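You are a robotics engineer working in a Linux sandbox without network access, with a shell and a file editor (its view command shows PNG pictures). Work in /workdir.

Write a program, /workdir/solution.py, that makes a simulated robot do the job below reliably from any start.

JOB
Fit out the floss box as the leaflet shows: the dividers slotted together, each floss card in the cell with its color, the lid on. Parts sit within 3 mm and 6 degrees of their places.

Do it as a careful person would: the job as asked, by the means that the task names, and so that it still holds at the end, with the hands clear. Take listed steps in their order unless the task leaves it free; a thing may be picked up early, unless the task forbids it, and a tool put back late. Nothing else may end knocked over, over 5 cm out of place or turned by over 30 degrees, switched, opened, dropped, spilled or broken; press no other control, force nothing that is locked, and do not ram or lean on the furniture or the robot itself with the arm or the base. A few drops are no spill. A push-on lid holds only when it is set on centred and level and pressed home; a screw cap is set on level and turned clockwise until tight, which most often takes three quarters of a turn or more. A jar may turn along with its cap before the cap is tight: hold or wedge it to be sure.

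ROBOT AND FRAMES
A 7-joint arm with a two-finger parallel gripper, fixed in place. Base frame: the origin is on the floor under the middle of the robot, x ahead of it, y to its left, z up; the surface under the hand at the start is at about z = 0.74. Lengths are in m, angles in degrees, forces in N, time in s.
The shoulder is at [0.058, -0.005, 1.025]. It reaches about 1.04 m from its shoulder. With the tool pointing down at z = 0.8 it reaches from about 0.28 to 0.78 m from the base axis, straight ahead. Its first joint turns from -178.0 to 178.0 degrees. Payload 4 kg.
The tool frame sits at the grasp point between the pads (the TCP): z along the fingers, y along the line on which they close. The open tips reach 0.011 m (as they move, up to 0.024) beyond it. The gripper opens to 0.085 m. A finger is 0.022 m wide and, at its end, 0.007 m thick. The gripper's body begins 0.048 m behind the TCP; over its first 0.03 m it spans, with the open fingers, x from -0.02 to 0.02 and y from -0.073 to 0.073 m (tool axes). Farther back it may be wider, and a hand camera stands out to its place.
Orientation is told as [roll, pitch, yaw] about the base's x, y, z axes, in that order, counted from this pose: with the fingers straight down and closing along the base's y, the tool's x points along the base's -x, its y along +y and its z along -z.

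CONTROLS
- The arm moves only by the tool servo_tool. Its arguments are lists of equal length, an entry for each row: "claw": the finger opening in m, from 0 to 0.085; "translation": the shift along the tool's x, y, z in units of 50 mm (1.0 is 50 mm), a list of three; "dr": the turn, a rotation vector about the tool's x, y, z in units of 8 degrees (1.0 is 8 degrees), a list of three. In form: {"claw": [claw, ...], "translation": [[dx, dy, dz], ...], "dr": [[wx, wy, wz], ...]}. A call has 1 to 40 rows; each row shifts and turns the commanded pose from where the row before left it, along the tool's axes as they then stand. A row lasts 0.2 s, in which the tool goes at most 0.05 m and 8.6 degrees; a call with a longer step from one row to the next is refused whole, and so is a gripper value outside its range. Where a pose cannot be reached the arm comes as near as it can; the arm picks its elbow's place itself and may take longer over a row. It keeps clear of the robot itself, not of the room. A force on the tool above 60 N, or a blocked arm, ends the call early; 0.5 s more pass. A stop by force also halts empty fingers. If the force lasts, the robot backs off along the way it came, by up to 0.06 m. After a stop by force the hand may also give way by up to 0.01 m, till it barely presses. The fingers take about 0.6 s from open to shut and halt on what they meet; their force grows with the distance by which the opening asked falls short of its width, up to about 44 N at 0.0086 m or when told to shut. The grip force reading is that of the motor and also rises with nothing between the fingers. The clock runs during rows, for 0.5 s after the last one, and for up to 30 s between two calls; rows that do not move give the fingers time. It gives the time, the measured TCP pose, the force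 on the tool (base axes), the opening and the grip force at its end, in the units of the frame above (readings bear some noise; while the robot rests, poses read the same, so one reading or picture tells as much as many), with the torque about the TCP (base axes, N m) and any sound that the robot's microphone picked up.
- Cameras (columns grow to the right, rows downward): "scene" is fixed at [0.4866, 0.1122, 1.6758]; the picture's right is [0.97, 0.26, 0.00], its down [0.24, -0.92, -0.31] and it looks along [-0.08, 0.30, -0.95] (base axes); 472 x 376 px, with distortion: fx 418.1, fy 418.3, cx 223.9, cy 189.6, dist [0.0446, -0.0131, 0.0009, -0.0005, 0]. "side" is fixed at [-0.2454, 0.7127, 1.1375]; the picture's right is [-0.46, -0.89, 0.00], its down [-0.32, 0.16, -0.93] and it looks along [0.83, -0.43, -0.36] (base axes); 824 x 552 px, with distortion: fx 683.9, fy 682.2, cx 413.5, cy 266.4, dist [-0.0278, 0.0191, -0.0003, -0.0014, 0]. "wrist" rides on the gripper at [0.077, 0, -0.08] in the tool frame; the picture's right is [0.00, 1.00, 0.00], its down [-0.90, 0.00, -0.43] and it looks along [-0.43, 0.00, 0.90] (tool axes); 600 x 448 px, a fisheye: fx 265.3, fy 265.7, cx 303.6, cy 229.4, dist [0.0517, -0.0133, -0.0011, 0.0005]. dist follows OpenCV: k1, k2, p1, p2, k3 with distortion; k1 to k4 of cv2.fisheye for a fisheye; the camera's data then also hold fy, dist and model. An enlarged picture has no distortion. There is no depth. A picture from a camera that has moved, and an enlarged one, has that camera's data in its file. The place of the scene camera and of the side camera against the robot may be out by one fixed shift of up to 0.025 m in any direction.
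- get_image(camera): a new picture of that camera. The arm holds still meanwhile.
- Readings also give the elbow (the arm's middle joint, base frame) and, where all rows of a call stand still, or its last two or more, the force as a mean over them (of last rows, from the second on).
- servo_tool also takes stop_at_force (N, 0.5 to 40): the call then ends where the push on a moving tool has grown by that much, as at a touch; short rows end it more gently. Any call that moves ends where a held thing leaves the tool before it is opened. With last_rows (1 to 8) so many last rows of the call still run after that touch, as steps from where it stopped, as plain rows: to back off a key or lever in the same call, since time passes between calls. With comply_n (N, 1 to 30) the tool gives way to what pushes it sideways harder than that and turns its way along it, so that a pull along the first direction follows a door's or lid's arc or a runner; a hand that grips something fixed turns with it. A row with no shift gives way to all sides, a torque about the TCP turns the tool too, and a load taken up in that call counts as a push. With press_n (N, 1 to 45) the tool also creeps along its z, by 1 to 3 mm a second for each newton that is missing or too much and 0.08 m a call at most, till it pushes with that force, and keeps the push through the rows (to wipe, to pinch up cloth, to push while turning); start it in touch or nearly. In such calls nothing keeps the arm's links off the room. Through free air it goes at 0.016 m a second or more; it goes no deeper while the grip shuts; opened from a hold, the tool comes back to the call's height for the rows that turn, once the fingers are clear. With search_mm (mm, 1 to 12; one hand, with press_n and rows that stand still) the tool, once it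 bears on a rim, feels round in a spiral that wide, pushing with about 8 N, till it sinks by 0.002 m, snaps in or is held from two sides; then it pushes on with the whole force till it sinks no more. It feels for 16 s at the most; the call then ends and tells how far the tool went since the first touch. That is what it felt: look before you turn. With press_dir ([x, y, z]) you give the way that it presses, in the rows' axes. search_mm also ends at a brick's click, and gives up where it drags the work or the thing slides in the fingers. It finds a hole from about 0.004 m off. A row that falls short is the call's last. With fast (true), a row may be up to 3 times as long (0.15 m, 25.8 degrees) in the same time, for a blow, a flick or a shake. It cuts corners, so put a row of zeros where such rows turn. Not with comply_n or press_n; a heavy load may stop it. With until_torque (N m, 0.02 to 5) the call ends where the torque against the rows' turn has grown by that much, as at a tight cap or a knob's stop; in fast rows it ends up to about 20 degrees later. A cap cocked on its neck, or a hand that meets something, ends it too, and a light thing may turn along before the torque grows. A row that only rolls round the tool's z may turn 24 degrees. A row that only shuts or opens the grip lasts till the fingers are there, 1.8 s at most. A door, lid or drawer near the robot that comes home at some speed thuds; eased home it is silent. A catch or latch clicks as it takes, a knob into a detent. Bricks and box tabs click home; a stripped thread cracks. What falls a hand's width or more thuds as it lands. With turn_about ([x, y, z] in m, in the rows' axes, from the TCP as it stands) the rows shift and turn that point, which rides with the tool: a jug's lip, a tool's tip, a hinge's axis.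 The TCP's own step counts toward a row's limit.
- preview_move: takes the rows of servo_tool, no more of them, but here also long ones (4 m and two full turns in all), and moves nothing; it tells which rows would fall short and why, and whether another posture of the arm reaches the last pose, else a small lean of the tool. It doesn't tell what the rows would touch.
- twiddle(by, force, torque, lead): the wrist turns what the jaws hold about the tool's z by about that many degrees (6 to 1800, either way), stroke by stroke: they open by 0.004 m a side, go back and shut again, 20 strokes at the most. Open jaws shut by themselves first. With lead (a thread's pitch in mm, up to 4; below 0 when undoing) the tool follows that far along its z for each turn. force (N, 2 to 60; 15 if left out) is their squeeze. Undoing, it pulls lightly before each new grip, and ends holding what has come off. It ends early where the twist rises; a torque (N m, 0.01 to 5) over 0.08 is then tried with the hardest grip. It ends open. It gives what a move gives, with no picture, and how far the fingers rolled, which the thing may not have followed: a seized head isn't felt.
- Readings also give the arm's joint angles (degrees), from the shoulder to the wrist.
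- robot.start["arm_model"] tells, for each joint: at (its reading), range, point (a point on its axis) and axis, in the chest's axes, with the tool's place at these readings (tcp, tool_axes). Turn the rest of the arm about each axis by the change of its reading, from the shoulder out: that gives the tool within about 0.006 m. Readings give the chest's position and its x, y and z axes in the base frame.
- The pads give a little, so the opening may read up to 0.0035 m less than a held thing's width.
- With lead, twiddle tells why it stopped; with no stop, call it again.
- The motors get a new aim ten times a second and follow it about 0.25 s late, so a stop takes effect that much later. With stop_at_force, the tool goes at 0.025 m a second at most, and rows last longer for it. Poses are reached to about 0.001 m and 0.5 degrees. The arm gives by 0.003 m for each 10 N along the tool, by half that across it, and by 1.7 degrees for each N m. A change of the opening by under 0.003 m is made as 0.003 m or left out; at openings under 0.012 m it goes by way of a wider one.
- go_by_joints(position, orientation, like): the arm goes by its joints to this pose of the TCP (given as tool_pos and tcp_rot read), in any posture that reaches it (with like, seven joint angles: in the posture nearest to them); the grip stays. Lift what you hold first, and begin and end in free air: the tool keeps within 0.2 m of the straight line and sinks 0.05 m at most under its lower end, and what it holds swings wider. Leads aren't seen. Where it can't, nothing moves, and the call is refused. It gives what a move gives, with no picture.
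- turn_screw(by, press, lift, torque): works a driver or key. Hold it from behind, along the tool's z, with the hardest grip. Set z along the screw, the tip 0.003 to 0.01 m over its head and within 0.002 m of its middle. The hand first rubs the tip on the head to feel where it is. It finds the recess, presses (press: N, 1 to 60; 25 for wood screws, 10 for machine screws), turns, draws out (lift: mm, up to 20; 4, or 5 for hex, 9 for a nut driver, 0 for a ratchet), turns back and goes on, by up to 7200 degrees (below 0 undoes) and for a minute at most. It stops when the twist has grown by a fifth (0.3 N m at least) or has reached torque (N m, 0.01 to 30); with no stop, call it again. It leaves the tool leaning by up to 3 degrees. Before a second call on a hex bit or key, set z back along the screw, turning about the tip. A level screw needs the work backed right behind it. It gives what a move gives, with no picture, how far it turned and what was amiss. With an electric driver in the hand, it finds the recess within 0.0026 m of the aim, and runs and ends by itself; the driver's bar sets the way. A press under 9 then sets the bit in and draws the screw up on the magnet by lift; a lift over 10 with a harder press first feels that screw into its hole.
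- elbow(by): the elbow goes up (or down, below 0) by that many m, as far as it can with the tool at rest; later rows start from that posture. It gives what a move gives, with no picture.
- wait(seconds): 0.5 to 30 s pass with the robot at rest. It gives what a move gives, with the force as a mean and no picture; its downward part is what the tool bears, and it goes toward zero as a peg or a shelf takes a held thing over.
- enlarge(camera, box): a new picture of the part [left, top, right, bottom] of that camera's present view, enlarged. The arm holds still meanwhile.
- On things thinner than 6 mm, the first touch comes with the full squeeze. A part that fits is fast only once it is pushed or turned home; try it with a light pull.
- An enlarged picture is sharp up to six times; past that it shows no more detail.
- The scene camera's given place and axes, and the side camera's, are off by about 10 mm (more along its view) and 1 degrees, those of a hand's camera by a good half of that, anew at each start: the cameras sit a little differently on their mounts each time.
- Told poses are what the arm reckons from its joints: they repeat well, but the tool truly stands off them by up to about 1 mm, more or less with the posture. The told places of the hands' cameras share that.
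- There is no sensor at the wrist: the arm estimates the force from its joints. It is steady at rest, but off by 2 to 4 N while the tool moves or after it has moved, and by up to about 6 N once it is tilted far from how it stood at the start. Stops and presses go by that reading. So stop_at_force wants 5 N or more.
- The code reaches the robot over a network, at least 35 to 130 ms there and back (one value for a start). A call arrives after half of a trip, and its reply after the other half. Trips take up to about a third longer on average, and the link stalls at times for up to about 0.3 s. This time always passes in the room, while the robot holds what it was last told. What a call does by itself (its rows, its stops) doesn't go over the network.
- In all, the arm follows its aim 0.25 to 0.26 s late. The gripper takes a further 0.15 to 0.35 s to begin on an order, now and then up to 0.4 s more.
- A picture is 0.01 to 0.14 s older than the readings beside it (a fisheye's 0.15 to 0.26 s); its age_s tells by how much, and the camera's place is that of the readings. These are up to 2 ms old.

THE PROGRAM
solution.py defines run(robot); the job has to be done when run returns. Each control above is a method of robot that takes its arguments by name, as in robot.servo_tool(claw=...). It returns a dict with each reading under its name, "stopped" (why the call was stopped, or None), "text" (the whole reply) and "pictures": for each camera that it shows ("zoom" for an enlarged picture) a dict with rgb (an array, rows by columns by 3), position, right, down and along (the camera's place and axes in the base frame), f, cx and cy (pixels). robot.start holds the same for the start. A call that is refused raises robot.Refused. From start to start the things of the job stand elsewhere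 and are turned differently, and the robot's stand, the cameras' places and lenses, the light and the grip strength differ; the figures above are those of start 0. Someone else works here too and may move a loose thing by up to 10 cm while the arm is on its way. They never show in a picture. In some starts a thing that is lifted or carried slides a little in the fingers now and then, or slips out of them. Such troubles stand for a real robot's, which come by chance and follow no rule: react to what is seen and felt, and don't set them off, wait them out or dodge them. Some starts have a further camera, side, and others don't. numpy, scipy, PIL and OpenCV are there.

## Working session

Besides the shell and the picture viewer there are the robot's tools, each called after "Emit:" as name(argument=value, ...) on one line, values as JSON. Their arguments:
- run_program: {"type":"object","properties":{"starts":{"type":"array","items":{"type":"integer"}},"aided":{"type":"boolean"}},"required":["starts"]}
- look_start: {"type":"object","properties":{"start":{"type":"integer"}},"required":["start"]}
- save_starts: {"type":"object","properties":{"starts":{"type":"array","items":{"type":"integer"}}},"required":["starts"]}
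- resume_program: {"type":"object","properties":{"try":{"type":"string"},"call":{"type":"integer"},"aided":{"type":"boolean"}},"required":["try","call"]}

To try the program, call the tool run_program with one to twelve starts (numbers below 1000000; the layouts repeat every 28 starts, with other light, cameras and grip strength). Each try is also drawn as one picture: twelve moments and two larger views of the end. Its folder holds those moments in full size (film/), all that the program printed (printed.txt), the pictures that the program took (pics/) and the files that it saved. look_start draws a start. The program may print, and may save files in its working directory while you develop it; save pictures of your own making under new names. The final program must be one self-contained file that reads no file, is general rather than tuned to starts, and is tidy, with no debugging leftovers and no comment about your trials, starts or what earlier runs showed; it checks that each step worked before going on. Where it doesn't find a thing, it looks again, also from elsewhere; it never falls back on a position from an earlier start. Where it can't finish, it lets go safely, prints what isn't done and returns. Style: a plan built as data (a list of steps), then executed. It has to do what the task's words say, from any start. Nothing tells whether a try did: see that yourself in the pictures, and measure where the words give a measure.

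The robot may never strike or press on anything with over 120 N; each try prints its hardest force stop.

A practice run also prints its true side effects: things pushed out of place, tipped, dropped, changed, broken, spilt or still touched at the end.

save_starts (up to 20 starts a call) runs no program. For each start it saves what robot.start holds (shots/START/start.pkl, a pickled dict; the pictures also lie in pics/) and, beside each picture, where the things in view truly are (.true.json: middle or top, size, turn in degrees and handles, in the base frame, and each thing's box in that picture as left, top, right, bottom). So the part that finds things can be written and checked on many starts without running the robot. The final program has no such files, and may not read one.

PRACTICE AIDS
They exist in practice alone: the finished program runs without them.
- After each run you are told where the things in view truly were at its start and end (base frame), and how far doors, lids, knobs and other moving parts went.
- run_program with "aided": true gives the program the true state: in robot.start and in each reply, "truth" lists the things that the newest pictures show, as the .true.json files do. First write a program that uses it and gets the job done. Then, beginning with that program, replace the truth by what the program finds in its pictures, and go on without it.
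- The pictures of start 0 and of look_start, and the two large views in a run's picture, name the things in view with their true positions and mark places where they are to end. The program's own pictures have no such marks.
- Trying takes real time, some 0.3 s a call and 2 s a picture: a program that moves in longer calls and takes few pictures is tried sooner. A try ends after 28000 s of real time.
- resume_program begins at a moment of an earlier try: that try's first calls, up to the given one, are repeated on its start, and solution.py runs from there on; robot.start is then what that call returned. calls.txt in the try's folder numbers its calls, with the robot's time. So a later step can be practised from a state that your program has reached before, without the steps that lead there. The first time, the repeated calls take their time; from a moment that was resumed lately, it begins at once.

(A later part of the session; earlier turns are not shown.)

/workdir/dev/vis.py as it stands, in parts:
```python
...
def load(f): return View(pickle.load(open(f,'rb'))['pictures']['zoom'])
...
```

```bash
cd /workdir; sed -n 285,327p src/c_fit.py; sed -n 1,42p src/d_bench.py; cat dev/tail.py dev/br.sh dev/mk.sh dev/hist.py dev/drop.py dev/sv.py dev/lib.py; ls
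```

```text
        u, v = np.where(shown[:, None], view.pixels(places) + 0.5, 0).astype(int).T
        volumes.append(np.pad(np.where(shown, maps[:, v, u], 50) // 4, ((0, 0), (pad, pad))))

    @functools.lru_cache(200)
    def evidence(layers):
        return sum(volume[layer].astype(np.uint16) for volume, layer in zip(volumes, layers))

    turns = attitudes(shape)
    points = np.vstack([shape.rough[0], *shape.faces])
    offsets = pad + np.round(carry(turns, points - shape.middle) / VOXEL).astype(int) @ strides
    ways = np.stack([way_of(view, floor, carry(turns, shape.rough[1])) for view in views], -1).tolist()
    paints = [[WAYS + k] * len(views) for k, face in enumerate(shape.faces) for _ in face]
    for turn, starts, layers in zip(turns, offsets, ways):
        score = np.zeros(span, np.uint16)
        for start, layer in zip(starts, layers + paints):
            score += evidence(tuple(layer))[start:start + span]
        best = score.argmax()
        yield score[best] / (64 * len(views) * len(points)), pose(places[best]) @ turn @ pose(-shape.middle)


def unlike(shape, guesses, count):
    """The best guesses (score, pose) that differ from each other."""
    probes = shape.middle + (shape.high - shape.middle) * [(-1, 0, 0), (1, 0, 0), (0, 0, 1)]
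    kept, taken = [], np.full((1, 3, 3), np.inf)
    for score, frame in sorted(guesses, key=lambda guess: -guess[0]):
        if len(kept) < count and norm(taken - carry(frame, probes), axis=2).max(1).min() > 8:
            kept.append((score, frame))
            taken = np.concatenate([taken, carry(frame @ np.array(shape.twins), probes)])
    return kept


def support(part, frame, views, others, cloud):
    """How well the views bear out a pose, by edges and by colours (0 to 1)."""
    shape, edges, paints = part.shape, [], []
    for view in views:
        keep = shape.seen(frame, view, others)
        edges.append((match(shape, frame[None], view, 0.5, shape.points[keep], shape.ways[keep])[0], keep.sum()))
        for face, colour in zip(shape.faces, part.colours):
            points = carry(frame, face)
            shown = in_sight(view, points, cloud)
            paints.append((sample(likeness(view, colour), view.pixels(points))[0][shown].sum() / 255, shown.sum()))
    (edges, many), (paints, some) = np.sum(edges, 0), np.sum(paints, 0)
    return edges / (many + 30), paints / (some + 1)


# ---------------------------------------------------------------- what stands on the table

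class Thing:
    def __init__(self, name, shape, frame, colours=()):
        self.name, self.shape, self.pose, self.colours = name, shape, frame, colours
        self.seat, self.astray = None, False

    @property
    def middle(self):
        return carry(self.pose, self.shape.middle[None])[0]


def points_of(things, near, radius):
    """Points on the things' surfaces, within a level distance of a place."""
    clouds = [carry(thing.pose, thing.shape.skin) for thing in things
              if norm((thing.middle - near)[:2]) < radius + norm(thing.shape.high - thing.shape.middle)]
    points = np.vstack(clouds + [np.zeros((0, 3))])
    return points[norm(points[:, :2] - near[:2], axis=1) < radius]


def slab(name, frame, halves):
    return Thing(name, Shape([block(*halves, (-2, 0))]), frame)


class Bench:
    """The robot at the table: where things are, and how it gets about and looks at them."""

    def __init__(self, robot):
        self.arm = Arm(robot)
        self.eye = Eye(self.arm)
        self.box = self.lid = self.mat = self.held = self.hold = None
        self.parts, self.rails, self.trays = [], [], []

    def things(self, *without):
        return [thing for thing in self.parts + self.rails + [self.box, self.lid]
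                if thing and thing is not self.held and thing not in without]

    def cloud(self, near, radius, *without):
        return points_of(self.things(*without) + self.trays + [self.mat] * bool(self.mat), near, radius)



# ================= dev hooks
import pickle, time, traceback
np.set_printoptions(precision=1, suppress=True, linewidth=200)
class Dev: log=None; job=None; n=0; truth=[]; calls=0; t0=time.process_time()
def say(*a): print(*a, file=Dev.log, flush=True)
def P(T): return f"{T[:3,3]} y{yaw_of(T):.1f} t{tilt_of(T):.1f}"
def state():
    j=Dev.job; f=lambda t:(t.name,t.pose,t.seat)
    return dict(colours=[t.colours for t in j.parts],astray=[t.astray for t in j.parts],mount=j.eye.mount,box=j.box and j.box.pose,lid=j.lid and j.lid.pose,parts=[f(t) for t in j.parts],rails=[t.pose for t in j.rails],
                ground=[(t.name,t.pose,t.shape.high[:2]) for t in j.trays+[j.mat] if t],held=j.parts.index(j.held) if j.held in j.parts else ('lid' if j.held else None),hold=j.hold)
def hook(cls,name,after=None,before=None):
    old=getattr(cls,name)
    def new(self,*a,**k):
        if before: before(self,*a,**k)
        r=old(self,*a,**k)
        if after: after(self,r,*a,**k)
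        return r
    setattr(cls,name,new)
def watch(n,r):
    j=Dev.job
    if not (j and j.box): return
    seats=[('c1',0,10),('c2',0,-10)]+[(f'd{k+1}',x,0) for k,x in enumerate((-25.5,-8.5,8.5,25.5))]+[(k[:3],*v) for k,v in CELLS.items()]
    b=[t for t in r['truth'] if t['name']=='floss box']
    if not b: return
    B=level(*np.multiply(b[0]['centre'],1000),yaw_of(j.box.pose)); out=[]; seen=Dev.__dict__.get('seen') or {}
    for s in seats:
        nm='comb strip' if s[0] in('c1','c2') else 'tab divider' if s[0][0]=='d' else 'floss card'
        c=[(carry(inv(B),np.multiply([t['centre']],1000))[0][:2]-s[1:],t) for t in r['truth'] if t['name']==nm and t['centre'][2]<0.773]
        c=[x for x in c if norm(x[0])<7]
        if c and abs(c[0][1]['tilt']-seen.get(s[0],0))>=2:
            seen[s[0]]=c[0][1]['tilt']; out.append(f"{s[0]} {c[0][0][1 if nm[0]=='c' else 0]:+.1f}/{c[0][1]['tilt']}")
    Dev.seen=seen
    if out: say(f'  TILT c{Dev.calls} {n}',*out)
class Spy:
    def __init__(s,r): s._r=r; s.start=r.start; s.Refused=r.Refused; Dev.truth=r.start.get('truth',[])
    def __getattr__(s,n):
        def f(**k):
            r=getattr(s._r,n)(**k); Dev.calls+=1
            if r.get('truth'): Dev.truth=r['truth']; watch(n,r)
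            return r
        return f
def on_view(e,v,*a):
    Dev.n+=1; v.n=Dev.n
    ok,buf=cv2.imencode('.png',v.rgb)
    pickle.dump(dict(png=buf,lens=v.lens,tool=v.tool,width=v.width,state=state(),truth=Dev.truth),open(f'v{Dev.n}.pkl','wb'))
    say(f'  view {Dev.n} call {Dev.calls}')
hook(Eye,'view',on_view)
def on_move(a,r,*g,**k):
    d=a.reading; say(f"    move c{Dev.calls} t{d['time']} {a.tool[:3,3]} {a.split(a.tool)[3:]} e{(a.tool-g[-1])[:3,3] if g else ''} w{a.width:.1f} j{np.round(d['joint angles'][4:]).astype(int)} F{d['wrist_force']}",r or '',d.get('sound') or '')
hook(Arm,'move',on_move)
def truth_of(t):
    nm='floss card' if 'card' in t.name else 'floss box' if t.name=='box' else t.name
    c=[x for x in Dev.truth if x['name']==nm]
    if not c: return ''
    m=t.middle if t.name!='box' else t.pose[:3,3]+(0,0,9.5)
    x=min(c,key=lambda x:norm(np.multiply(x['centre'],1000)-m)); e=m-np.multiply(x['centre'],1000)
    return f"ERR{e} ty{x.get('yaw')} tt{x.get('tilt')}" if norm(e)<30 else 'ERR none near'
_fit=fit
def fit(*a,**k):
    r=_fit(*a,**k); Dev.last=r; return r
def on_refit(j,r,t,views,spread,*a,**k):
    say(f"  refit {t.name} v{[v.n for v in views]} q{Dev.last[1]:.2f} {r} {P(Dev.last[0])} d{(inv(Dev.before)@Dev.last[0])[:3,3]}{turn_of(inv(Dev.before)@Dev.last[0])}",truth_of(t))
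hook(Bench,'refit',on_refit,lambda j,t,*a,**k:setattr(Dev,'before',t.pose))
hook(Bench,'read_seat',lambda j,r,t,v:say(f"  read {t.name} v{v.n} {r} q{Dev.contrast if t.shape is CARD else Dev.last[1]:.2f}",(inv(j.box.pose@t.seat)@t.pose)[:3,3],turn_of(inv(j.box.pose@t.seat)@t.pose),truth_of(t)))
_fc=flange_contrast
def flange_contrast(*a):
    r=_fc(*a); Dev.contrast=r.max(); return r
hook(Arm,'unwind',before=lambda a,at:say(' UNWIND',a.reading['joint angles']))
hook(Job,'take',before=lambda j,t,g:say(f' take {t.name} w{g.width} lean {180-tilt_of(g.tool):.0f} cost {g.cost:.0f} claw {g.claw} scoop {g.entry is not g.tool}'))
hook(Job,'sits',lambda j,r,t:say(f' sits {t.name} {r}',np.array(misfit(t,j.box.pose@t.seat))))
hook(Bench,'find_lid',lambda j,r:say(' lid',P(j.lid.pose),Dev.last[1]))
hook(Bench,'measure_box',lambda j,r:say(' box',P(j.box.pose),truth_of(j.box),'mount',(inv(j.eye.told)@j.eye.mount)[:3,3],turn_of(inv(j.eye.told)@j.eye.mount)))
hook(Bench,'find_parts',lambda j,r,*a:[say(' part',t.name,P(t.pose),truth_of(t)) for t in j.parts])
def on_search(j,r,t,spot,*a):
    g=sorted(Dev.found,key=lambda g:-g[0][0]-.3*g[0][1]); Dev.found=[]
    say(f' search {t.name} {j.parts.index(t)} v{Dev.n} at {spot[:2]} {r}',' '.join(f'{e:.2f}/{p:.2f}' for (e,p),_ in g[:4]),P(g[0][1]),truth_of(Thing(t.name,t.shape,g[0][1])),f'cpu {time.process_time()-Dev.t0:.0f}')
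hook(Bench,'search',on_search)
Dev.found=[]; _sup=support
def support(p,f,*a):
    r=_sup(p,f,*a); Dev.found.append((r,f)); return r
for nm in ('shelve','lay_down','push'): hook(Job,nm,before=lambda j,t,*a,nm=nm:say(f' {nm} {t.name} call {Dev.calls}'))
_init=Trouble.__init__
def _tr(s,*a): _init(s,*a); say('TROUBLE',*a)
Trouble.__init__=_tr
hook(Bench,'__init__',before=lambda j,*a:setattr(Dev,'job',j))
def step(title,f):
    def g(j,*a):
        say('=====',title,'call',Dev.calls,f'cpu {time.process_time()-Dev.t0:.0f}'); pickle.dump(state(),open(f's{Dev.calls}.pkl','wb')); return getattr(j,f.__name__)(*a)
    return g
_run=run
def run(robot):
    Dev.log=open('log.txt','w'); Dev.n=0; Dev.calls=0
    PLAN[:]=[(s[0],step(s[0],s[1]),*s[2:]) for s in PLAN]
    try: _run(Spy(robot))
    except Exception: say(traceback.format_exc()); print(traceback.format_exc()[-600:])
    say('END',f'cpu {time.process_time()-Dev.t0:.0f}')
SH=lambda n: COMB if 'comb' in n else DIVIDER if 'div' in n else CARD
def resumed(robot,start,file):
    """A Job as it stood in an earlier run."""
    Dev.log=open('log.txt','w'); Dev.n=0; Dev.calls=0
    spy=Spy(robot); now=spy.start; spy.start=pickle.load(open(f'/workdir/shots/{start}/start.pkl','rb'))
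    j=Job(spy); j.arm.reading=now; j.arm.aim=j.arm.tool; j.arm.claw=j.arm.width
    st=pickle.load(open('/workdir/runs/'+file,'rb')); st=st.get('state',st); j.eye.mount=st['mount']
    j.box=Thing('box',BOX,st['box']); j.lid=Thing('lid',LID,st['lid'])
    j.parts=[Thing(n,SH(n),T) for n,T,_ in st['parts']]
    for p,(n,T,seat),H in zip(j.parts,st['parts'],st['rails']): p.seat=seat
    for p,c,a in zip(j.parts,st.get('colours',[]),st.get('astray',[])): p.colours=c; p.astray=a
    j.rails=[Thing('rails',RAILS[p.shape],T) for p,T in zip(j.parts,st['rails'])]
    g=[slab(n,T,h) for n,T,h in st['ground']]; j.trays=[t for t in g if t.name=='tray']; j.mat=([t for t in g if t.name=='mat']+[None])[0]
    return j
#!/bin/bash
# events of a run: br.sh RUN [from-pattern]
sed -n "/${2:-=====}/,\$p" /workdir/runs/$1/log.txt | awk '/^  view/{next} /^ part /{next} /^    move/{ if ($0 ~ /F\[[^]]*\] +[a-zA-Z]/) {s=$0; sub(/ the commanded pose.*/,"",s); sub(/the force on the tool changed by as much as was asked;/,"touch",s); print substr(s,4,170)}; next} /^  (refit|read)/&&/True/&&!/lid/{next} /^ take/&&/scoop False/&&/lean 0 /{next} /^ sits/&&/True/&&!/lid/{next} /^ sits/&&/False \[ *[0-9][0-9]/{next} {print substr($0,1,165)}'
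#!/bin/bash
cd /workdir; cat src/*.py > solution.py; for t in "$@"; do cat dev/$t.py >> solution.py; done; python -c "import solution"
# true tilt and sideways offset of the parts in the box over a run
exec(open('/workdir/dev/lib.py').read())
run=sys.argv[1]; d=glob.glob(f'/workdir/runs/{run}*')[0]
n=max(int(f.split('/v')[-1][:-4]) for f in glob.glob(d+'/v*.pkl'))
seats=[('c',0,10),('c',0,-10)]+[('d',x,0) for x in (-25.5,-8.5,8.5,25.5)]+[(k[:2],*v) for k,v in CELLS.items()]
print('    ',' '.join(f'{s[0]:>7}' for s in seats)); last=None
for k in range(int(sys.argv[2]) if len(sys.argv)>2 else 1,n+1):
    e=pickle.load(open(f'{d}/v{k}.pkl','rb')); T=e['truth']; box=e['state']['box']
    b=[t for t in T if t['name']=='floss box']
    if box is None or not b: continue
    B=level(*np.multiply(b[0]['centre'],1000),yaw_of(box)); row=[];key=[]
    for s in seats:
        nm={'c':'comb strip','d':'tab divider'}.get(s[0],'floss card')
        c=[(carry(inv(B),np.multiply([t['centre']],1000))[0][:2]-s[1:],t) for t in T if t['name']==nm and t['centre'][2]<0.773]
        c=[x for x in c if norm(x[0])<7]
        row.append(f"{c[0][0][1 if s[0]=='c' else 0]:+.1f}/{c[0][1].get('tilt',0):<2.0f}" if c else '       '); key.append(c[0][1].get('tilt',0) if c else None)
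    if key!=last: print(f'{k:4}',' '.join(row))
    last=key
# harness: lets go of parts on their way to the box
class Drop: on=False; done=set(); rng=None; which=lambda j,t:True
def _flag(j,t,*a):
    if id(t) not in Drop.done and Drop.which(j,t): Drop.on=True; Drop.done.add(id(t))
hook(Job,'bring',before=_flag)
_move=Arm.move
def move(a,*goals,**k):
    if not (Drop.on and goals): return _move(a,*goals,**k)
    Drop.on=False
    if Drop.rng is None: Drop.rng=np.random.default_rng(SEED+int(abs(a.robot.start['tool_pos'][0])*1e4))
    sh,tu=a.rows(a.aim,goals,k.get('step',35.0)); n=len(sh); r=int(Drop.rng.integers(1,n)); m=min(n,r+3,40)
    a.reading=a.robot.servo_tool(claw=[0]*r+[(a.width+12)/1000]*(m-r),translation=sh[:m],dr=tu[:m]); a.aim=a.tool
    say(f'  DROP at row {r} of {n} call {Dev.calls}',a.tool[:3,3]); a.claw=0; _move(a,rest=1); return 'dropped'
Arm.move=move
SEED=0
# show search views: run, last view number
exec(open('/workdir/dev/lib.py').read())
ims=[];names=[]
for a in sys.argv[1:]:
    run,n=a.split(':'); n=int(n)
    try: nxt=V(run,n+1).state
    except Exception: nxt=None
    for k in (n-2,n-1,n):
        v=V(run,k); im=v.rgb.copy()
        if nxt:
            for (nm,T,_),(_,T0,_) in zip(nxt['parts'],v.state['parts']):
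                if abs(T-T0).max()>1.5: im=overlay(v,[(SH(nm),T)],im=im)
        ims.append(im); names.append(f'{run} {k}')
montage(ims,3,430,names=names)
import glob,pickle,sys,time
src=''.join(open(f).read() for f in sorted(glob.glob('/workdir/src/*.py')))
exec(compile(src,'core','exec'))
np.set_printoptions(precision=2,suppress=True,linewidth=160)
def montage(ims,cols,size,out='/workdir/dev/a.png',names=None):
    o=[]
    for i,im in enumerate(ims):
        if im.ndim==2: im=np.dstack([np.clip(im*(255 if im.max()<=1.5 else 1),0,255).astype(np.uint8)]*3)
        k=size/max(im.shape[:2]); im=cv2.resize(im[:,:,::-1],None,fx=k,fy=k,interpolation=cv2.INTER_AREA if k<1 else cv2.INTER_CUBIC)
        c=np.zeros((size,size,3),np.uint8); c[:im.shape[0],:im.shape[1]]=im[:size,:size]
        if names: cv2.putText(c,str(names[i]),(3,14),0,0.45,(0,255,255),1)
        o.append(c)
    while len(o)%cols: o.append(o[0]*0)
    cv2.imwrite(out,np.vstack([np.hstack(o[i:i+cols]) for i in range(0,len(o),cols)]))
def loadview(e,mount):
    v=View.__new__(View); v.rgb=e['rgb']; v.lens=e['lens']; v.tool=e['tool']; v.width=e['width']; v.frame=v.tool@mount; v.cache={}; return v
def loadrun(s,run='012'):
    return pickle.load(open(f'/workdir/runs/{run}_start{s}/data.pkl','rb'))
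S12=[2,3,4,5,6,7,8,10,13,17,22,25]
def overlay(v,items,k=1,im=None):
    im=cv2.resize(v.rgb,None,fx=k,fy=k,interpolation=cv2.INTER_CUBIC) if im is None else im
    for it in items:
        sh,T=it[:2]; col=it[2] if len(it)>2 else (255,0,255)
        keep=sh.seen(T,v,it[3] if len(it)>3 else [])
        for u in (v.pixels(carry(T,sh.points[keep]))+.5)*k-.5:
            if abs(u).max()<5000: cv2.circle(im,(int(u[0]*16),int(u[1]*16)),12,col,-1,cv2.LINE_AA,4)
    return im
SH=lambda n: COMB if 'comb' in n else DIVIDER if 'div' in n else CARD
def restore(j,st):
    j.box=Thing('box',BOX,st['box']) if st['box'] is not None else None
    j.lid=Thing('lid',LID,st['lid']) if st['lid'] is not None else None
    j.parts=[Thing(n,SH(n),T) for n,T,_ in st['parts']]
    for p,(n,T,seat) in zip(j.parts,st['parts']): p.seat=seat
    for p,c,a in zip(j.parts,st.get('colours',[]),st.get('astray',[])): p.colours=c; p.astray=a
    j.rails=[Thing('rails',RAILS[p.shape],T) for p,T in zip(j.parts,st['rails'])]
    g=[slab(n,T,h) for n,T,h in st['ground']]; j.trays=[t for t in g if t.name=='tray']; j.mat=([t for t in g if t.name=='mat']+[None])[0]
    j.held=None if st['held'] is None else j.lid if st['held']=='lid' else j.parts[st['held']]; j.hold=st['hold']
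    return j
class FakeRobot:
    def __init__(s,start=0): s.start=pickle.load(open(f'/workdir/shots/{start}/start.pkl','rb'))
def V(run,n):
    d=glob.glob(f'/workdir/runs/{run}*')[0]; e=pickle.load(open(f'{d}/v{n}.pkl','rb')); e['rgb']=cv2.imdecode(e['png'],1)
    v=loadview(e,e['state']['mount']); v.state=e['state']; v.truth=e['truth']; v.n=n; return v
def J(v):
    j=restore(Job(FakeRobot()),v.state); j.eye.mount=v.state['mount']
    j.arm.__class__=type('A',(Arm,),dict(tool=v.tool,width=v.width)); j.arm.aim=v.tool
    if j.held: j.held.pose=v.tool@j.hold
    return j
def marks(v,sh,T,others=(),k=1,im=None):
    im=cv2.resize(v.rgb,None,fx=k,fy=k,interpolation=cv2.INTER_CUBIC) if im is None else im
    pts,uv,ac,w=edges_found(sh,T,v,1.5,others); p=v.pixels(carry(T,pts)); ok=np.minimum(1,1.5*w)*(abs(((p-uv)*ac).sum(1))<1.3)
    for u,o in zip((p+.5)*k-.5,ok): cv2.circle(im,(int(u[0]*16),int(u[1]*16)),16,(0,255,0) if o>.6 else (255,255,0) if o>0 else (255,0,0),-1,cv2.LINE_AA,4)
    return im
dev
pics
runs
shots
solution.py
src
start0
```

```bash
cd /workdir; sed -i "s/\[(k\[:3\],\*v) for k,v in CELLS.items()\]/[(k[:3] if k!='grey' else 'gry',*v) for k,v in CELLS.items()]/" dev/tail.py; dev/br.sh 035_start0 | grep -v TILT | head -150; python dev/hist.py 035_start0
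```

```text
===== find the box and the parts call 0 cpu 0
 box [470.  413.6 745.8] y-44.7 t0.0 ERR[-0.  -0.4 -2.7] ty-45.0 tt0 mount [ 9.8 -2.2 15.2] [-0.5  0.6 -0.3]
 lid [668.8 308.1 748.2] y45.3 t0.4 0.5899815559387207
===== comb strip 1 call 24 cpu 9
===== comb strip 2 call 40 cpu 9
===== tab divider 1 call 56 cpu 11
===== tab divider 2 call 72 cpu 12
===== tab divider 3 call 88 cpu 13
===== tab divider 4 call 104 cpu 14
===== red card call 120 cpu 15
===== orange card call 137 cpu 16
===== yellow card call 154 cpu 17
 sits yellow card False [ 2.  11.5]
 take yellow card w1.5 lean 0 cost 27 claw 13 scoop True
===== green card call 185 cpu 20
===== teal card call 202 cpu 21
===== blue card call 219 cpu 22
===== purple card call 236 cpu 23
===== pink card call 253 cpu 24
===== grey card call 270 cpu 26
 sits grey card False [ 1.7 16.2]
 take grey card w1.5 lean 6 cost 57 claw 16 scoop True
===== black card call 303 cpu 31
===== check of the contents call 320 cpu 32
 sits red card False [2.3 7.4]
 take red card w1.5 lean 0 cost 0 claw 16 scoop True
 sits orange card False [ 1.5 19.4]
 push orange card call 348
  refit box v[90, 91, 92] q0.45 False [466.2 411.2 745.8] y-41.9 t0.0 d[ 0.4 -3.9  0. ][-0.   0.   1.8] ERR[ 5.6  5.3 -2.7] ty-42.0 tt0
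 search orange card 7 v92 at [472.4 441.9] True 0.32/0.67 0.34/0.16 0.32/0.13 0.31/0.16 [471.1 443.2 748.3] y43.7 t11.7 ERR[ 1.  -0.9 -0.7] ty-47.0 tt14 cpu 49
 take orange card w1.5 lean 0 cost 12 claw 10 scoop True
 move c368 t549.1 [474.3 447.1 832. ] [ 0.5 -0.2  0.   1.6] e[ 0.7  0.3 19.7] w1.5 j[ 24  65 -13] F[-0.1, -1.3, 2.6] stopped in row 9: touch
 sits yellow card False [ 1.8 14.2]
 take yellow card w1.5 lean 6 cost 51 claw 10 scoop True
 sits green card False [2.5 4.2]
 take green card w1.5 lean 0 cost 31 claw 10 scoop True
 sits teal card False [ 1.7 15.6]
 take teal card w1.5 lean 6 cost 57 claw 10 scoop True
 sits blue card False [2.1 9.8]
 take blue card w1.5 lean 10 cost 0 claw 16 scoop False
 sits blue card False [2.1 9.8]
 take blue card w1.5 lean 10 cost 4 claw 16 scoop False
 sits purple card False [2.3 8.3]
 take purple card w1.5 lean 8 cost 5 claw 6.5 scoop False
 sits pink card False [ 1.6 18. ]
 push pink card call 461
TROUBLE there is no room to take the pink card
 sits pink card False [ 1.6 18. ]
 push pink card call 465
TROUBLE there is no room to take the pink card
 sits pink card False [ 1.6 18. ]
 push pink card call 469
TROUBLE there is no room to take the pink card
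 sits pink card False [ 1.6 18. ]
 push pink card call 473
TROUBLE there is no room to take the pink card
 sits pink card False [ 1.6 18. ]
 push pink card call 477
TROUBLE there is no room to take the pink card
 sits pink card False [ 1.6 18. ]
 push pink card call 481
TROUBLE there is no room to take the pink card
 sits pink card False [ 1.6 18. ]
 push pink card call 485
TROUBLE there is no room to take the pink card
 sits pink card False [ 1.6 18. ]
 push pink card call 489
TROUBLE there is no room to take the pink card
 sits pink card False [ 1.6 18. ]
 push pink card call 493
TROUBLE there is no room to take the pink card
TROUBLE there is no room to take the pink card
 sits red card False [2.3 8.2]
 take red card w1.5 lean 0 cost 32 claw 10 scoop True
 sits orange card False [ 2.  11.5]
 push orange card call 527
  refit box v[127, 128, 129] q0.48 False [461.5 405.4 745.8] y-37.5 t0.0 d[ 0.6 -2.6  0. ][-0.  0.  3.] ERR[ 4.8  5.7 -2.7] ty-37.0 tt0
 search orange card 7 v129 at [463.3 437.1] True 0.32/0.61 0.30/0.23 0.31/0.19 0.31/0.19 [466.2 434.8 749.1] y49.0 t14.1 ERR[ 0.5  0.1 -0. ] ty-41.0 tt12 cpu 111
 push orange card call 538
 search orange card 7 v132 at [474.5 452.9] True 0.29/0.39 0.36/0.11 0.37/0.03 0.31/0.18 [482.4 448.2 753.9] y46.7 t23.4 ERR[2.3 4.3 4.7] ty-46.0 tt20 cpu 127
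 sits orange card False [ 9.3 23.5]
 take orange card w1.5 lean 0 cost 23 claw 16 scoop True
TROUBLE the fingers missed the orange card
 sits orange card False [ 1.8 14. ]
 push orange card call 558
  refit box v[134, 135, 136] q0.48 False [464.2 408.9 745.8] y-38.3 t0.0 d[ 0.8 -1.9  0. ][-0.   0.   2.9] ERR[ 4.8  4.8 -2.7] ty-39.0 tt0
 search orange card 7 v136 at [465.5 440.8] True 0.30/0.61 0.36/0.11 0.30/0.20 0.34/0.03 [472.1 436.2 748.7] y49.2 t21.2 ERR[ 0.5 -0.  -0.1] ty-41.0 tt21 cpu 140
 sits orange card False [ 9.  21.2]
 push orange card call 569
 move c572 t882.8 [452.6 424.4 810.5] [ -0.1   0.1   0.  -88.1] e[-4.1 -5.3  2.1] w0.0 j[  24   59 -104] F[-2.8, -1.4, 2.1] stopped in row 4: touch
  refit box v[137] q0.52 False [462.8 409.1 745.8] y-38.4 t0.0 d[-0.3 -2.6  0. ][0.  0.  2.9] ERR[ 4.8  4.8 -2.7] ty-39.0 tt0
 sits orange card False [ 1.6 17.3]
 push orange card call 582
  refit box v[141, 142, 143] q0.49 False [459.5 404.1 745.8] y-36.5 t0.0 d[ 0.8 -2.3  0. ][-0.   0.   1.9] ERR[ 4.2  5.4 -2.7] ty-36.0 tt0
 search orange card 7 v143 at [459.6 436.4] True 0.31/0.53 0.35/0.12 0.33/0.14 0.23/0.41 [466.4 432.3 748.1] y53.3 t20.7 ERR[-0.3  0.8 -0.7] ty-37.0 tt23 cpu 161
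 sits orange card False [ 8.6 20.8]
 push orange card call 593
  refit box v[144, 145, 146] q0.47 False [459.1 403.3 745.8] y-37.5 t0.0 d[ 1.1 -3.1  0. ][0.  0.  0.9] ERR[ 1.2  1.4 -2.7] ty-38.0 tt0
 search orange card 7 v146 at [471.4 452.4] True 0.27/0.47 0.31/0.21 0.33/0.14 0.32/0.16 [480.7 446.3 748.6] y50.4 t23.6 ERR[ 8.3  9.4 -0.6] ty-40.0 tt24 cpu 174
 push orange card call 604
 sits orange card False [ 1.4 22.2]
 push orange card call 611
TROUBLE the fingers missed the orange card
 sits comb strip False [2.4 6.1]
 push comb strip call 620
TROUBLE there is no room to take the comb strip
  read tab divider v153 False q0.54 [-0.2  0.1  0. ] [ 0.8  0.1 -2.3] ERR[ 0.2 -0.7 -2.2] ty-39.0 tt0
  refit box v[154, 155, 156] q0.46 False [454.5 397.3 745.8] y-35.0 t0.0 d[ 0.7 -0.5  0. ][0. 0. 0.] ERR[ 0.2  0.1 -2.7] ty-35.0 tt0
 search tab divider 4 v156 at [475.2 383.3] True 0.39/0.55 0.33/0.68 0.33/0.67 0.35/0.57 [495.  377.1 816.1] y-102.1 t143.7 ERR none near cpu 220
 lid [668.5 307.8 747.8] y45.2 t0.8 0.6366996169090271
 take tab divider w38 lean 55 cost -14 claw 54 scoop False
TROUBLE the fingers missed the tab divider
  refit box v[159, 160, 161] q0.50 False [455.  398.  745.8] y-35.1 t0.0 d[0.8 0.4 0. ][-0.   0.  -0.1] ERR[ 0.2  0.1 -2.7] ty-35.0 tt0
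 search tab divider 4 v161 at [505.1 372. ] True 0.35/0.71 0.40/0.51 0.35/0.70 0.40/0.49 [555.6 363.2 742.9] y44.2 t30.3 ERR none near cpu 248
 take tab divider w4 lean 32 cost 22 claw 9 scoop False
TROUBLE the fingers missed the tab divider
  refit box v[162, 163, 164] q0.49 False [454.6 397.9 745.8] y-34.7 t0.0 d[0.4 0.  0. ][ 0.  -0.   0.3] ERR[ 0.2  0.1 -2.7] ty-35.0 tt0
 search tab divider 4 v164 at [549.9 370.9] True 0.36/0.73 0.34/0.74 0.36/0.52 0.36/0.51 [555.6 360.8 740.2] y45.4 t23.9 ERR none near cpu 274
 take tab divider w4 lean 0 cost 3 claw 16 scoop True
TROUBLE the fingers missed the tab divider
  refit box v[165, 166, 167] q0.45 False [454.7 396.9 745.8] y-35.8 t0.0 d[ 1.1 -0.7  0. ][-0.  -0.  -0.8] ERR[ 0.2  0.1 -2.7] ty-35.0 tt0
 search tab divider 4 v167 at [550.1 366.2] True 0.36/0.73 0.35/0.73 0.33/0.67 0.33/0.68 [518.1 323.7 741.3] y45.1 t23.0 ERR none near cpu 298
 take tab divider w4 lean 23 cost 4 claw 9 scoop False
TROUBLE the fingers missed the tab divider
  refit box v[168, 169, 170] q0.49 False [455.2 397.5 745.8] y-35.4 t0.0 d[1.1 0.  0. ][ 0.  -0.  -0.4] ERR[ 0.2  0.1 -2.7] ty-35.0 tt0
 search tab divider 4 v170 at [513.1 329.1] True 0.35/0.73 0.34/0.70 0.38/0.53 0.35/0.58 [518.2 323.7 741. ] y45.3 t23.1 ERR none near cpu 322
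 lid [668.8 308.1 748. ] y45.3 t0.7 0.6089173555374146
 take tab divider w20 lean 55 cost 46 claw 36 scoop False
TROUBLE the fingers missed the tab divider
  refit box v[173, 174, 175] q0.47 False [454.8 397.5 745.8] y-35.3 t0.0 d[ 0.8 -0.2  0. ][-0.  -0.  -0.3] ERR[ 0.2  0.1 -2.7] ty-35.0 tt0
 search tab divider 4 v175 at [512.9 329.1] True 0.34/0.74 0.35/0.70 0.39/0.56 0.39/0.56 [518.7 324.2 740.2] y45.4 t22.9 ERR none near cpu 344
 take tab divider w4 lean 23 cost 2 claw 9 scoop False
TROUBLE the fingers missed the tab divider
  refit box v[176, 177, 178] q0.48 False [454.8 397.6 745.8] y-35.5 t0.0 d[ 0.8 -0.1  0. ][-0.  -0.  -0.5] ERR[ 0.2  0.1 -2.7] ty-35.0 tt0
 search tab divider 4 v178 at [513.3 329.3] True 0.35/0.75 0.34/0.75 0.38/0.53 0.35/0.58 [519.2 324.6 741. ] y45.3 t23.1 ERR none near cpu 368
 take tab divider w4 lean 0 cost 5 claw 16 scoop True
TROUBLE the fingers missed the tab divider
  refit box v[179, 180, 181] q0.48 False [455.1 397.4 745.8] y-35.5 t0.0 d[ 1.1 -0.1  0. ][-0.  -0.  -0.5] ERR[ 0.2  0.1 -2.7] ty-35.0 tt0
 search tab divider 4 v181 at [513.9 329.9] True 0.35/0.73 0.36/0.70 0.39/0.55 0.35/0.58 [517.9 323.4 741. ] y45.3 t22.9 ERR none near cpu 392
 take tab divider w4 lean 6 cost 6 claw 16 scoop True
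TROUBLE the fingers missed the tab divider
  refit box v[182, 183, 184] q0.46 False [454.4 397.6 745.8] y-35.1 t0.0 d[ 0.4 -0.3  0. ][-0.  -0.  -0.1] ERR[ 0.2  0.1 -2.7] ty-35.0 tt0
 search tab divider 4 v184 at [512.6 328.6] True 0.34/0.74 0.35/0.71 0.38/0.55 0.31/0.74 [518.3 323.7 740.7] y45.3 t22.7 ERR none near cpu 418
 lid [668.4 307.7 747.7] y45.2 t0.7 0.6367925405502319
 take tab divider w20 lean 55 cost 45 claw 27 scoop False
TROUBLE the fingers missed the tab divider
TROUBLE the fingers missed the tab divider
  refit box v[191, 192, 193] q0.50 False [454.8 397.5 745.8] y-35.3 t0.0 d[ 0.8 -0.3  0. ][ 0.  -0.  -0.3] ERR[ 0.3  0.2 -2.7] ty-35.0 tt0
 search tab divider 4 v193 at [513.1 328.9] True 0.35/0.74 0.34/0.74 0.38/0.53 0.34/0.58 [495.9 301.1 741. ] y45.3 t22.6 ERR none near cpu 446
 take tab divider w4 lean 0 cost 1 claw 16 scoop True
           c       c       d       d       d       d      re      or      ye      gr      te      bl      pu      pi      gr      bl
   2                                                                                                                                
  16 -0.8/0                                                                                                                         
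  20 -0.1/0  +0.1/0                                                                                                                 
  24 -0.1/0  -0.6/0  +0.7/0                                                                                                         
  28 -0.1/0  +0.1/0  -0.7/5  +0.7/0                                                                                                 
  32 -0.1/0  -0.6/0  +0.0/3  -0.7/4  -0.7/0                                                                                         
  36 -0.8/0  -0.6/0  +0.0/3  -0.7/4  -0.7/5  -0.0/0                                                                                 
  40 -0.8/0  -0.6/0  +0.0/3  -0.7/4  -0.7/5  -0.0/0  +1.4/0                                                                         
  44 -0.8/0  -0.6/0  +0.0/3  -0.7/4  -0.7/5  -0.0/0  -1.4/8  -0.1/0                                                                 
  48 -0.8/0  -0.6/0  -0.7/4  -0.7/4  -0.7/5  -0.0/0  -1.5/8  -2.9/7  -2.3/8                                                         
  49 -0.1/0  -0.6/0  +0.7/0  +0.7/0  +0.7/0  -0.0/0  -1.5/8  +3.5/9  -0.1/0                                                         
  53 -0.1/0  -0.6/0  +0.7/0  +0.7/0  +0.7/0  -0.0/0  -1.5/8  +3.5/9  -1.5/4  +0.6/0                                                 
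  57 -0.1/0  -0.6/0  +0.7/0  +0.7/0  +0.7/0  -0.0/0  -1.6/8  +3.3/9  -1.7/4  -1.0/4  +0.4/0                                         
  65 -0.1/0  -0.6/0  +0.7/0  +0.7/0  -0.0/0  -0.0/0  -1.5/8  +3.4/9  -1.5/4  -0.9/5  +0.5/0          +0.1/0                         
  69 -0.1/0  -0.6/0  +0.7/0  +0.7/0  +0.7/0  -0.0/2  -1.5/8  +3.4/9  -1.6/4  -0.9/5  +0.5/0          +2.9/8  -0.6/0                 
  73 -0.1/0  -0.6/0  +0.7/0  +0.7/0  +0.7/0  -0.0/2  -1.5/8  +2.8/9  -1.5/4  -1.5/5  +0.5/0          +2.9/8  +2.2/6  +2.2/14        
  74 -0.1/0  +0.1/0  -0.7/0  -0.7/0  -0.0/0  -0.7/0  -2.9/8  +2.7/13 +2.7/7  +2.7/8  -0.2/0          -3.4/7  -4.1/13                
  76 -0.1/0  +0.1/0  -0.7/0  -0.7/0  -0.0/0  -0.7/0  -2.8/8  +2.9/13 +2.8/8  +2.8/8  -0.1/0          -3.6/7  -4.2/13 -0.7/0         
  80 -0.1/0  +0.1/0  -0.7/0  -0.7/0  -0.0/0  -0.7/0  -2.8/8  +2.9/12 +2.8/8  +2.8/8  -0.0/0          -3.6/8  -3.5/13 -0.7/0  -0.7/0 
  88 -0.1/0  +0.1/0  -0.7/0  -0.7/0  -0.0/0  -0.7/0  +0.1/0  +2.9/12 +2.8/8  +2.8/8  -0.0/0          -3.6/8  -3.6/13 -0.7/0  -0.7/0 
  90 -0.8/1  +0.1/0  +0.0/0  -0.0/0  -0.0/0  -0.0/0  -0.7/0  +2.1/14 +1.4/9  +1.4/9  -1.4/0          -2.2/9  -2.8/15 -2.8/8  +0.7/0 
  93 -0.1/0  -0.6/0  +0.7/0  +0.7/0  -0.0/0  -0.0/0  -0.7/0          +2.8/9  +1.4/9  -0.7/0          -2.2/10 -2.1/15 -1.4/9  +1.4/0 
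  97 -0.1/0  -0.6/0  +0.0/0  +0.7/0  -0.0/0  -0.0/0  +0.9/0  +0.9/0  +4.3/9  +3.0/9  +0.9/0          -3.7/10 -3.6/15 -2.9/9  -0.1/0 
  99 -0.8/0  +0.0/0  +0.0/0  -0.1/0  +0.7/0  -0.0/0  +0.8/0  -1.3/5  +2.2/0  +2.9/5  +0.8/0          +1.3/5  -2.2/11 -2.9/7  -0.1/0 
 101 -0.8/0  +0.0/0  +0.0/0  +0.7/0  +0.7/0  -0.0/1  +1.6/0  -1.3/6  -1.4/8  +0.1/0  -3.4/9          +2.7/8  -2.2/11 -2.9/7  -0.1/0 
 103 -0.1/0  -0.6/0  +0.7/0  +0.7/0  +0.7/0  -0.0/0  +1.6/0  +0.9/0  -0.6/6  -1.2/1  +0.8/0          -2.9/6  -2.2/11 -2.9/7  -0.1/0 
 105 -0.8/0  +0.1/0  -0.7/0  -0.7/1  -0.7/0  -0.0/1  +2.2/6  +0.1/0  -2.0/7  +3.0/15 +1.5/6          -2.9/7  -3.6/13 -3.6/7  -0.8/0 
 106 -0.8/0  +0.1/0  -0.7/0  -0.7/1  -0.0/0  -0.0/1  +2.5/6  +0.3/0  -1.2/7  +3.2/15 +1.7/6          -3.1/7  -3.1/13 -3.9/8  -1.1/0 
 108 -0.8/0  +0.1/0  -0.7/0  -0.1/1  -0.0/0  -0.0/1  +2.6/6  +0.4/0  -1.1/7  +3.3/15 +1.8/6          +0.2/0  -2.5/13 -4.0/8  -1.2/0 
 125 -0.8/0  +0.1/0  -0.7/1  -0.7/1  -0.0/0  -0.0/0  +0.4/0  -3.1/9  -1.0/7  +3.3/14 +1.8/6          +0.2/0  -3.3/14 +0.2/4  -1.2/0 
 127 -0.7/0  +0.1/0  -0.9/1  -1.5/1  -0.7/0  -0.6/0  -1.1/0  -3.3/12 -3.8/7  +0.6/14 -0.1/6          +1.1/0  -1.8/15 +1.7/4  +0.8/0 
 130 +0.6/0  +0.1/0  +0.0/1  -0.7/1  -0.0/0  -0.0/0  -1.6/8  -0.2/20 -0.3/8  +3.3/13 +3.3/6          -0.5/0  -3.2/14 -1.1/0  -1.2/0 
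 133 -0.1/0  +0.1/0  +0.0/0  -0.7/2  -0.0/0  -0.0/0  -1.5/8  +0.0/17 -2.2/11 +2.8/13 +2.8/6          +0.1/0  -2.0/13 +0.1/0  -0.7/0 
 134 -0.0/0  +0.1/0  -0.1/1  -0.1/0  -0.7/0  +0.1/1  -3.7/9  -1.6/21 -2.1/6  +0.8/15 +0.1/7          +1.4/0  -2.1/16 +0.7/0  +1.2/0 
 137 -0.0/0  +0.1/0  -0.1/0  -0.1/3  +0.1/0  +0.1/1  -3.7/9  -1.4/23 -2.1/6  +1.6/16 +0.1/7          +1.4/0  -2.1/17 +0.7/0  +1.2/0 
 141 -0.8/0  -0.6/0  -0.3/0  -0.1/4  -0.7/0  +0.1/1  -3.6/10 -0.8/23 -2.0/7  +1.9/18 +0.5/7          +1.3/0  -2.3/17 +0.3/0  +0.7/0 
 144 -0.8/0  -0.6/0  -0.1/0  -0.1/5  -0.1/0  +0.1/0  -2.9/10 -0.5/24 -2.0/9  +2.5/18 +1.8/7          -0.3/0  -2.3/17 -1.1/0  -0.7/0 
 147 +0.6/0  +0.8/0  -0.1/0  -0.1/4  +0.1/0  +0.3/0  -2.1/10 -0.7/23 -1.9/9  +2.7/18 +1.9/7          -0.1/0  -2.3/18 -0.3/0  -0.5/0 
 148 -0.0/0  +0.0/0  -0.3/0  -0.1/4  -0.5/0  -0.3/0  -3.1/11 -1.1/23 -2.1/8  +1.8/19 +1.2/7          +1.5/0  -2.1/19 +0.5/0  +0.2/0 
```

```bash
cd /workdir; grep -h "^ box" runs/0*/log.txt | cut -c1-120 | tail -40; python - <<'E'
import json,glob
z=[]
for s in range(40):
    f=glob.glob(f'/workdir/shots/{s}/pics/*scene*.true.json')+glob.glob(f'/workdir/shots/{s}/*scene*.true.json')
    d=json.load(open(f[0])); d=d if isinstance(d,list) else d.get('things',d)
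    z.append([t['centre'][2] for t in d if t['name']=='floss box'])
print(z)
E
```

```text
 box [434.7 378.6 748.7] y-44.7 t0.0 ERR[-0.3  0.6  0.2] ty-45.0 tt0 mount [  3.3  -1.2 -13.6] [ 0.1 -0.3 -0.5]
 box [434.8 378.6 748.5] y-44.7 t0.0 ERR[-0.2  0.6  0. ] ty-45.0 tt0 mount [  3.3  -1.3 -13.4] [ 0.1 -0.3 -0.6]
 box [434.7 378.6 748.9] y-44.7 t0.0 ERR[-0.3  0.6  0.4] ty-45.0 tt0 mount [  3.4  -1.1 -13.8] [ 0.1 -0.4 -0.5]
 box [540.4 342.9 748.1] y-45.3 t0.0 ERR[-0.6 -0.1 -0.4] ty-45.0 tt0 mount [2.9 4.1 6.2] [-0.1  0.8  0.8]
 box [434.7 378.6 749. ] y-44.9 t0.0 ERR[-0.3  0.6  0.5] ty-45.0 tt0 mount [  3.5  -1.  -13.9] [ 0.1 -0.4 -0.4]
 box [580.9 298.1 749.3] y-137.2 t0.0 ERR[-0.1 -0.9  0.8] ty-136.0 tt0 mount [-2.9 -0.6 -8.2] [ 0.2 -0.3 -0.3]
 box [434.8 378.6 748.6] y-44.7 t0.0 ERR[-0.2  0.6  0.1] ty-45.0 tt0 mount [  3.4  -1.2 -13.5] [ 0.1 -0.3 -0.6]
 box [581.  298.1 749. ] y-137.3 t0.0 ERR[-0.  -0.9  0.5] ty-136.0 tt0 mount [-3.  -0.7 -8. ] [ 0.2 -0.3 -0.2]
 box [434.8 378.6 748.7] y-44.7 t0.0 ERR[-0.2  0.6  0.2] ty-45.0 tt0 mount [  3.4  -1.2 -13.5] [ 0.1 -0.4 -0.5]
 box [535.  446.4 748.2] y-44.3 t0.0 ERR[ 0.  -0.6 -0.3] ty-44.0 tt0 mount [ 9.7 -1.2 13.1] [-0.5  0.4  0. ]
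 box [469.8 413.6 748.9] y-45.2 t0.0 ERR[-0.2 -0.4  0.4] ty-45.0 tt0 mount [ 9.9 -0.9 12.5] [-0.5  0.4  0.2]
 box [470.  413.6 745.8] y-44.7 t0.0 ERR[-0.  -0.4 -2.7] ty-45.0 tt0 mount [ 9.8 -2.2 15.2] [-0.5  0.6 -0.3]
 box [434.8 378.6 748.7] y-44.8 t0.0 ERR[-0.2  0.6  0.2] ty-45.0 tt0 mount [  3.3  -1.2 -13.5] [ 0.1 -0.4 -0.4]
[[0.758], [0.758], [0.758], [0.758], [0.758], [0.758], [0.758], [0.758], [0.758], [0.758], [0.758], [0.758], [0.758], [0.758], [0.758], [0.758], [0.758], [0.758], [0.758], [0.758], [0.758], [0.758], [0.758], [0.758], [0.758], [0.758], [0.758], [0.758], [0.758], [0.758], [0.758], [0.758], [0.758], [0.758], [0.758], [0.758], [0.758], [0.758], [0.758], [0.758]]
```

```bash
cd /workdir; dev/br.sh 035_start7 | grep -v TILT | head -50; python dev/hist.py 035_start7 | tail -12
```

```text
===== find the box and the parts call 0 cpu 0
 box [434.8 378.6 748.7] y-44.8 t0.0 ERR[-0.2  0.6  0.2] ty-45.0 tt0 mount [  3.3  -1.2 -13.5] [ 0.1 -0.4 -0.4]
 lid [705.7 250.3 750.1] y45.3 t0.4 0.5248748064041138
===== comb strip 1 call 24 cpu 8
===== comb strip 2 call 40 cpu 9
===== tab divider 1 call 56 cpu 10
===== tab divider 2 call 72 cpu 11
===== tab divider 3 call 88 cpu 12
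===== tab divider 4 call 104 cpu 13
===== red card call 120 cpu 14
  read red card v40 False q0.37 [-0.  0.  0.] [  0.   0. 180.] ERR[0.4 0.4 0.2] ty-45.0 tt0
 search red card 6 v43 at [433.4 425.4] True 0.34/0.49 0.36/0.24 0.33/0.28 0.33/0.23 [432.3 425.8 748.3] y-134.3 t0.4 ERR[-0.5  0.7 -0.2] ty-45.0 tt0 cpu 26
===== orange card call 143 cpu 26
  read red card v47 False q0.32 [-0.1  0.9 -0.4] [  -0.4    0.5 -179.8] ERR[ 0.1  1.4 -0.2] ty-45.0 tt0
  read orange card v47 False q0.24 [ 0. -0.  0.] [  0.   0. 180.] ERR[-1.3  1.9  0.2] ty-44.0 tt0
 search orange card 7 v50 at [445.7 413.9] True 0.34/0.42 0.35/0.27 0.32/0.29 0.32/0.25 [446.3 412.5 748.5] y-134.1 t0.4 ERR[-0.5  0.6  0. ] ty-44.0 tt0 cpu 37
===== yellow card call 166 cpu 37
  read orange card v54 False q0.34 [ 0.1 -1.2 -0.1] [  -0.7    0.2 -179.6] ERR[-0.5  0.6  0. ] ty-44.0 tt0
  read yellow card v54 False q0.26 [ 0. -0.  0.] [  0.   0. 180.] ERR[0.6 0.4 0.2] ty-45.0 tt0
 search yellow card 8 v57 at [457.6 401.4] True 0.35/0.38 0.37/0.30 0.38/0.23 0.35/0.28 [455.8 401.6 748.1] y-134.4 t1.2 ERR[-0.8  0.7 -0.4] ty-45.0 tt0 cpu 49
===== green card call 189 cpu 49
  read yellow card v61 False q0.42 [-1.1  1.2 -0.6] [  -1.7    0.8 -179.8] ERR[-0.7  0.7 -0.4] ty-45.0 tt0
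  read green card v61 False q0.34 [-0. -0.  0.] [  0.   0. 180.] ERR[-0.4  1.5  0.2] ty-45.0 tt0
 search green card 9 v64 at [469.6 389.5] True 0.38/0.37 0.41/0.19 0.38/0.24 0.38/0.14 [469.8 388.5 748.2] y-134.4 t0.3 ERR[-0.1  0.5 -0.3] ty-45.0 tt0 cpu 60
===== teal card call 212 cpu 60
  read green card v68 False q0.32 [-0.5 -0.6 -0.5] [  -0.3    0.3 -179.8] ERR[-0.3  0.6 -0.3] ty-45.0 tt0
  read teal card v68 False q0.35 [-0. -0.  0.] [  0.   0. 180.] ERR[-0.5 -0.6  0.2] ty-45.0 tt0
 search teal card 10 v71 at [481.5 377.4] False 0.44/0.22 0.40/0.21 0.37/0.30 0.38/0.20 [472.9 292.3 788.2] y21.4 t166.3 ERR none near cpu 72
 search teal card 10 v74 at [481.5 377.4] False 0.42/0.13 0.34/0.23 0.33/0.26 0.37/0.12 [475.  296.3 766.2] y45.7 t34.5 ERR none near cpu 82
 search teal card 10 v77 at [591.5 377.4] False 0.55/0.29 0.55/0.23 0.52/0.29 0.52/0.26 [688.8 400.1 784.6] y139.0 t170.1 ERR none near cpu 91
 search teal card 10 v80 at [536.5 472.7] False 0.52/0.19 0.51/0.16 0.47/0.19 0.46/0.17 [631.6 474.5 812.2] y102.7 t153.3 ERR none near cpu 101
 search teal card 10 v83 at [426.5 472.7] True 0.37/0.32 0.37/0.13 0.36/0.13 0.33/0.21 [482.1 377.2 748.1] y-134.4 t0.9 ERR[ 0.1 -0.5 -0.4] ty-45.0 tt0 cpu 111
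===== blue card call 259 cpu 111
  read blue card v87 False q0.28 [0. 0. 0.] [  0.   0. 180.] ERR none near
 search blue card 11 v90 at [435.9 331.3] False 0.43/0.24 0.36/0.35 0.37/0.23 0.37/0.23 [439.3 258.7 788.1] y28.7 t166.9 ERR none near cpu 123
 search blue card 11 v93 at [435.9 331.3] False 0.36/0.23 0.36/0.23 0.36/0.21 0.35/0.23 [441.5 279.3 785.3] y-108.8 t82.6 ERR none near cpu 133
 search blue card 11 v96 at [545.9 331.3] True 0.39/0.33 0.40/0.19 0.39/0.20 0.37/0.21 [437.3 329.6 748.4] y-134.1 t3.0 ERR none near cpu 142
===== purple card call 294 cpu 142
  read blue card v100 False q0.31 [ 0.  -2.1 -0.3] [  -1.6   -4.3 -179.5] ERR[ 12.8 -12.1  -0.1] ty-44.0 tt0
 sits purple card False [ 1.5 20.1]
 take purple card w1.5 lean 20 cost 4 claw 16 scoop False
 move c313 t599.8 [413.9 353.3 806.8] [-13.8 -14.8  -0.    0.7] e[0.6 0.2 2.6] w16.4 j[ 62  72 -55] F[0.7, 0.2, 0.0] stopped in row 6: touch
  read blue card v103 False q0.30 [ 0.  -2.1 -0.3] [  -1.6   -4.3 -179.5] ERR[ 14.  -11.2  -0.1] ty-45.0 tt0
  read purple card v103 False q0.35 [0. 0. 0.] [  0.   0. 180.] ERR[0.7 1.3 0.2] ty-45.0 tt0
 search purple card 12 v106 at [423.7 343.3] False 0.43/0.22 0.42/0.25 0.42/0.23 0.37/0.34 [448.5 272.4 789.1] y44.4 t164.0 ERR none near cpu 154
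 search purple card 12 v109 at [423.7 343.3] False 0.37/0.18 0.34/0.23 0.34/0.22 0.30/0.30 [428.8 254.1 780.9] y37.8 t162.9 ERR none near cpu 163
 search purple card 12 v112 at [533.7 343.3] False 0.42/0.29 0.40/0.19 0.39/0.19 0.37/0.22 [425.1 340.8 749.6] y-134.3 t2.9 ERR[ 1.2 -0.6  1.1] ty-45.0 tt0 cpu 173
 search purple card 12 v115 at [478.7 438.5] False 0.46/0.10 0.38/0.20 0.35/0.27 0.39/0.11 [502.9 335.4 773.8] y43.9 t153.6 ERR none near cpu 183
 search purple card 12 v118 at [368.7 438.5] True 0.40/0.38 0.36/0.20 0.35/0.19 0.35/0.19 [424.2 342.3 747.8] y-134.1 t0.9 ERR[ 0.8  0.2 -0.7] ty-45.0 tt0 cpu 193
===== pink card call 356 cpu 193
  36 -0.1/0  -0.6/0  -0.7/0  -0.7/0  -0.0/0  -0.8/0                                                                                 
  40 -0.1/0  -0.6/0  -0.7/0  -0.7/0  -0.0/0  -0.8/0  -0.5/0                                                                         
  47 -0.1/0  -0.6/0  -0.7/0  -0.7/0  -0.0/0  -0.8/0  -0.4/0  +1.7/0                                                                 
  54 -0.1/0  -0.6/0  -0.7/0  -0.7/0  -0.0/0  -0.8/0  -0.4/0  +1.7/0  -0.5/0                                                         
  61 -0.1/0  -0.6/0  -0.7/0  -0.7/0  -0.0/0  -0.8/0  -0.4/0  +1.7/0  -0.5/0  +0.9/0                                                 
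  68 -0.1/0  -0.6/0  -0.7/0  -0.7/0  -0.0/0  -0.8/0  -0.5/0  +1.6/0  -0.6/0  +0.8/0  -0.6/0                                         
  87 -0.1/0  -0.6/0  -0.7/0  -0.7/0  -0.0/0  -0.0/0  -0.4/0  +1.7/0  -0.5/0  +2.3/3  +2.3/6                                         
 100 -0.1/0  -0.6/0  -0.7/0  -0.7/0  -0.0/0  -0.0/0  -0.4/0  +1.7/0  -0.5/0  +2.3/3  +2.3/6          -0.3/0                         
 101 -0.8/0  -0.6/0  -0.7/0  -0.7/0  -0.7/2  -0.0/0  -0.4/0  +1.7/0  -0.5/0  +2.3/3  +2.3/6                                         
 103 -0.8/0  -0.6/0  -0.7/0  -0.7/0  -0.7/2  -0.0/0  -0.4/0  +1.7/0  -0.5/0  +2.3/3  +2.3/6          -0.3/0                         
 122 -0.8/0  -0.6/0  -0.7/0  -0.7/0  -0.7/2  -0.0/0  -0.4/0  +1.7/0  -0.5/0  +2.3/3  +2.3/6          +1.9/5  -0.2/0                 
 129 -0.8/0  -0.6/0  -0.7/0  -0.7/0  -0.7/2  -0.0/0  -0.4/0  +1.7/0  -0.5/0  +2.3/3  +2.3/6          +1.9/5  -0.2/0  -0.2/0         
```

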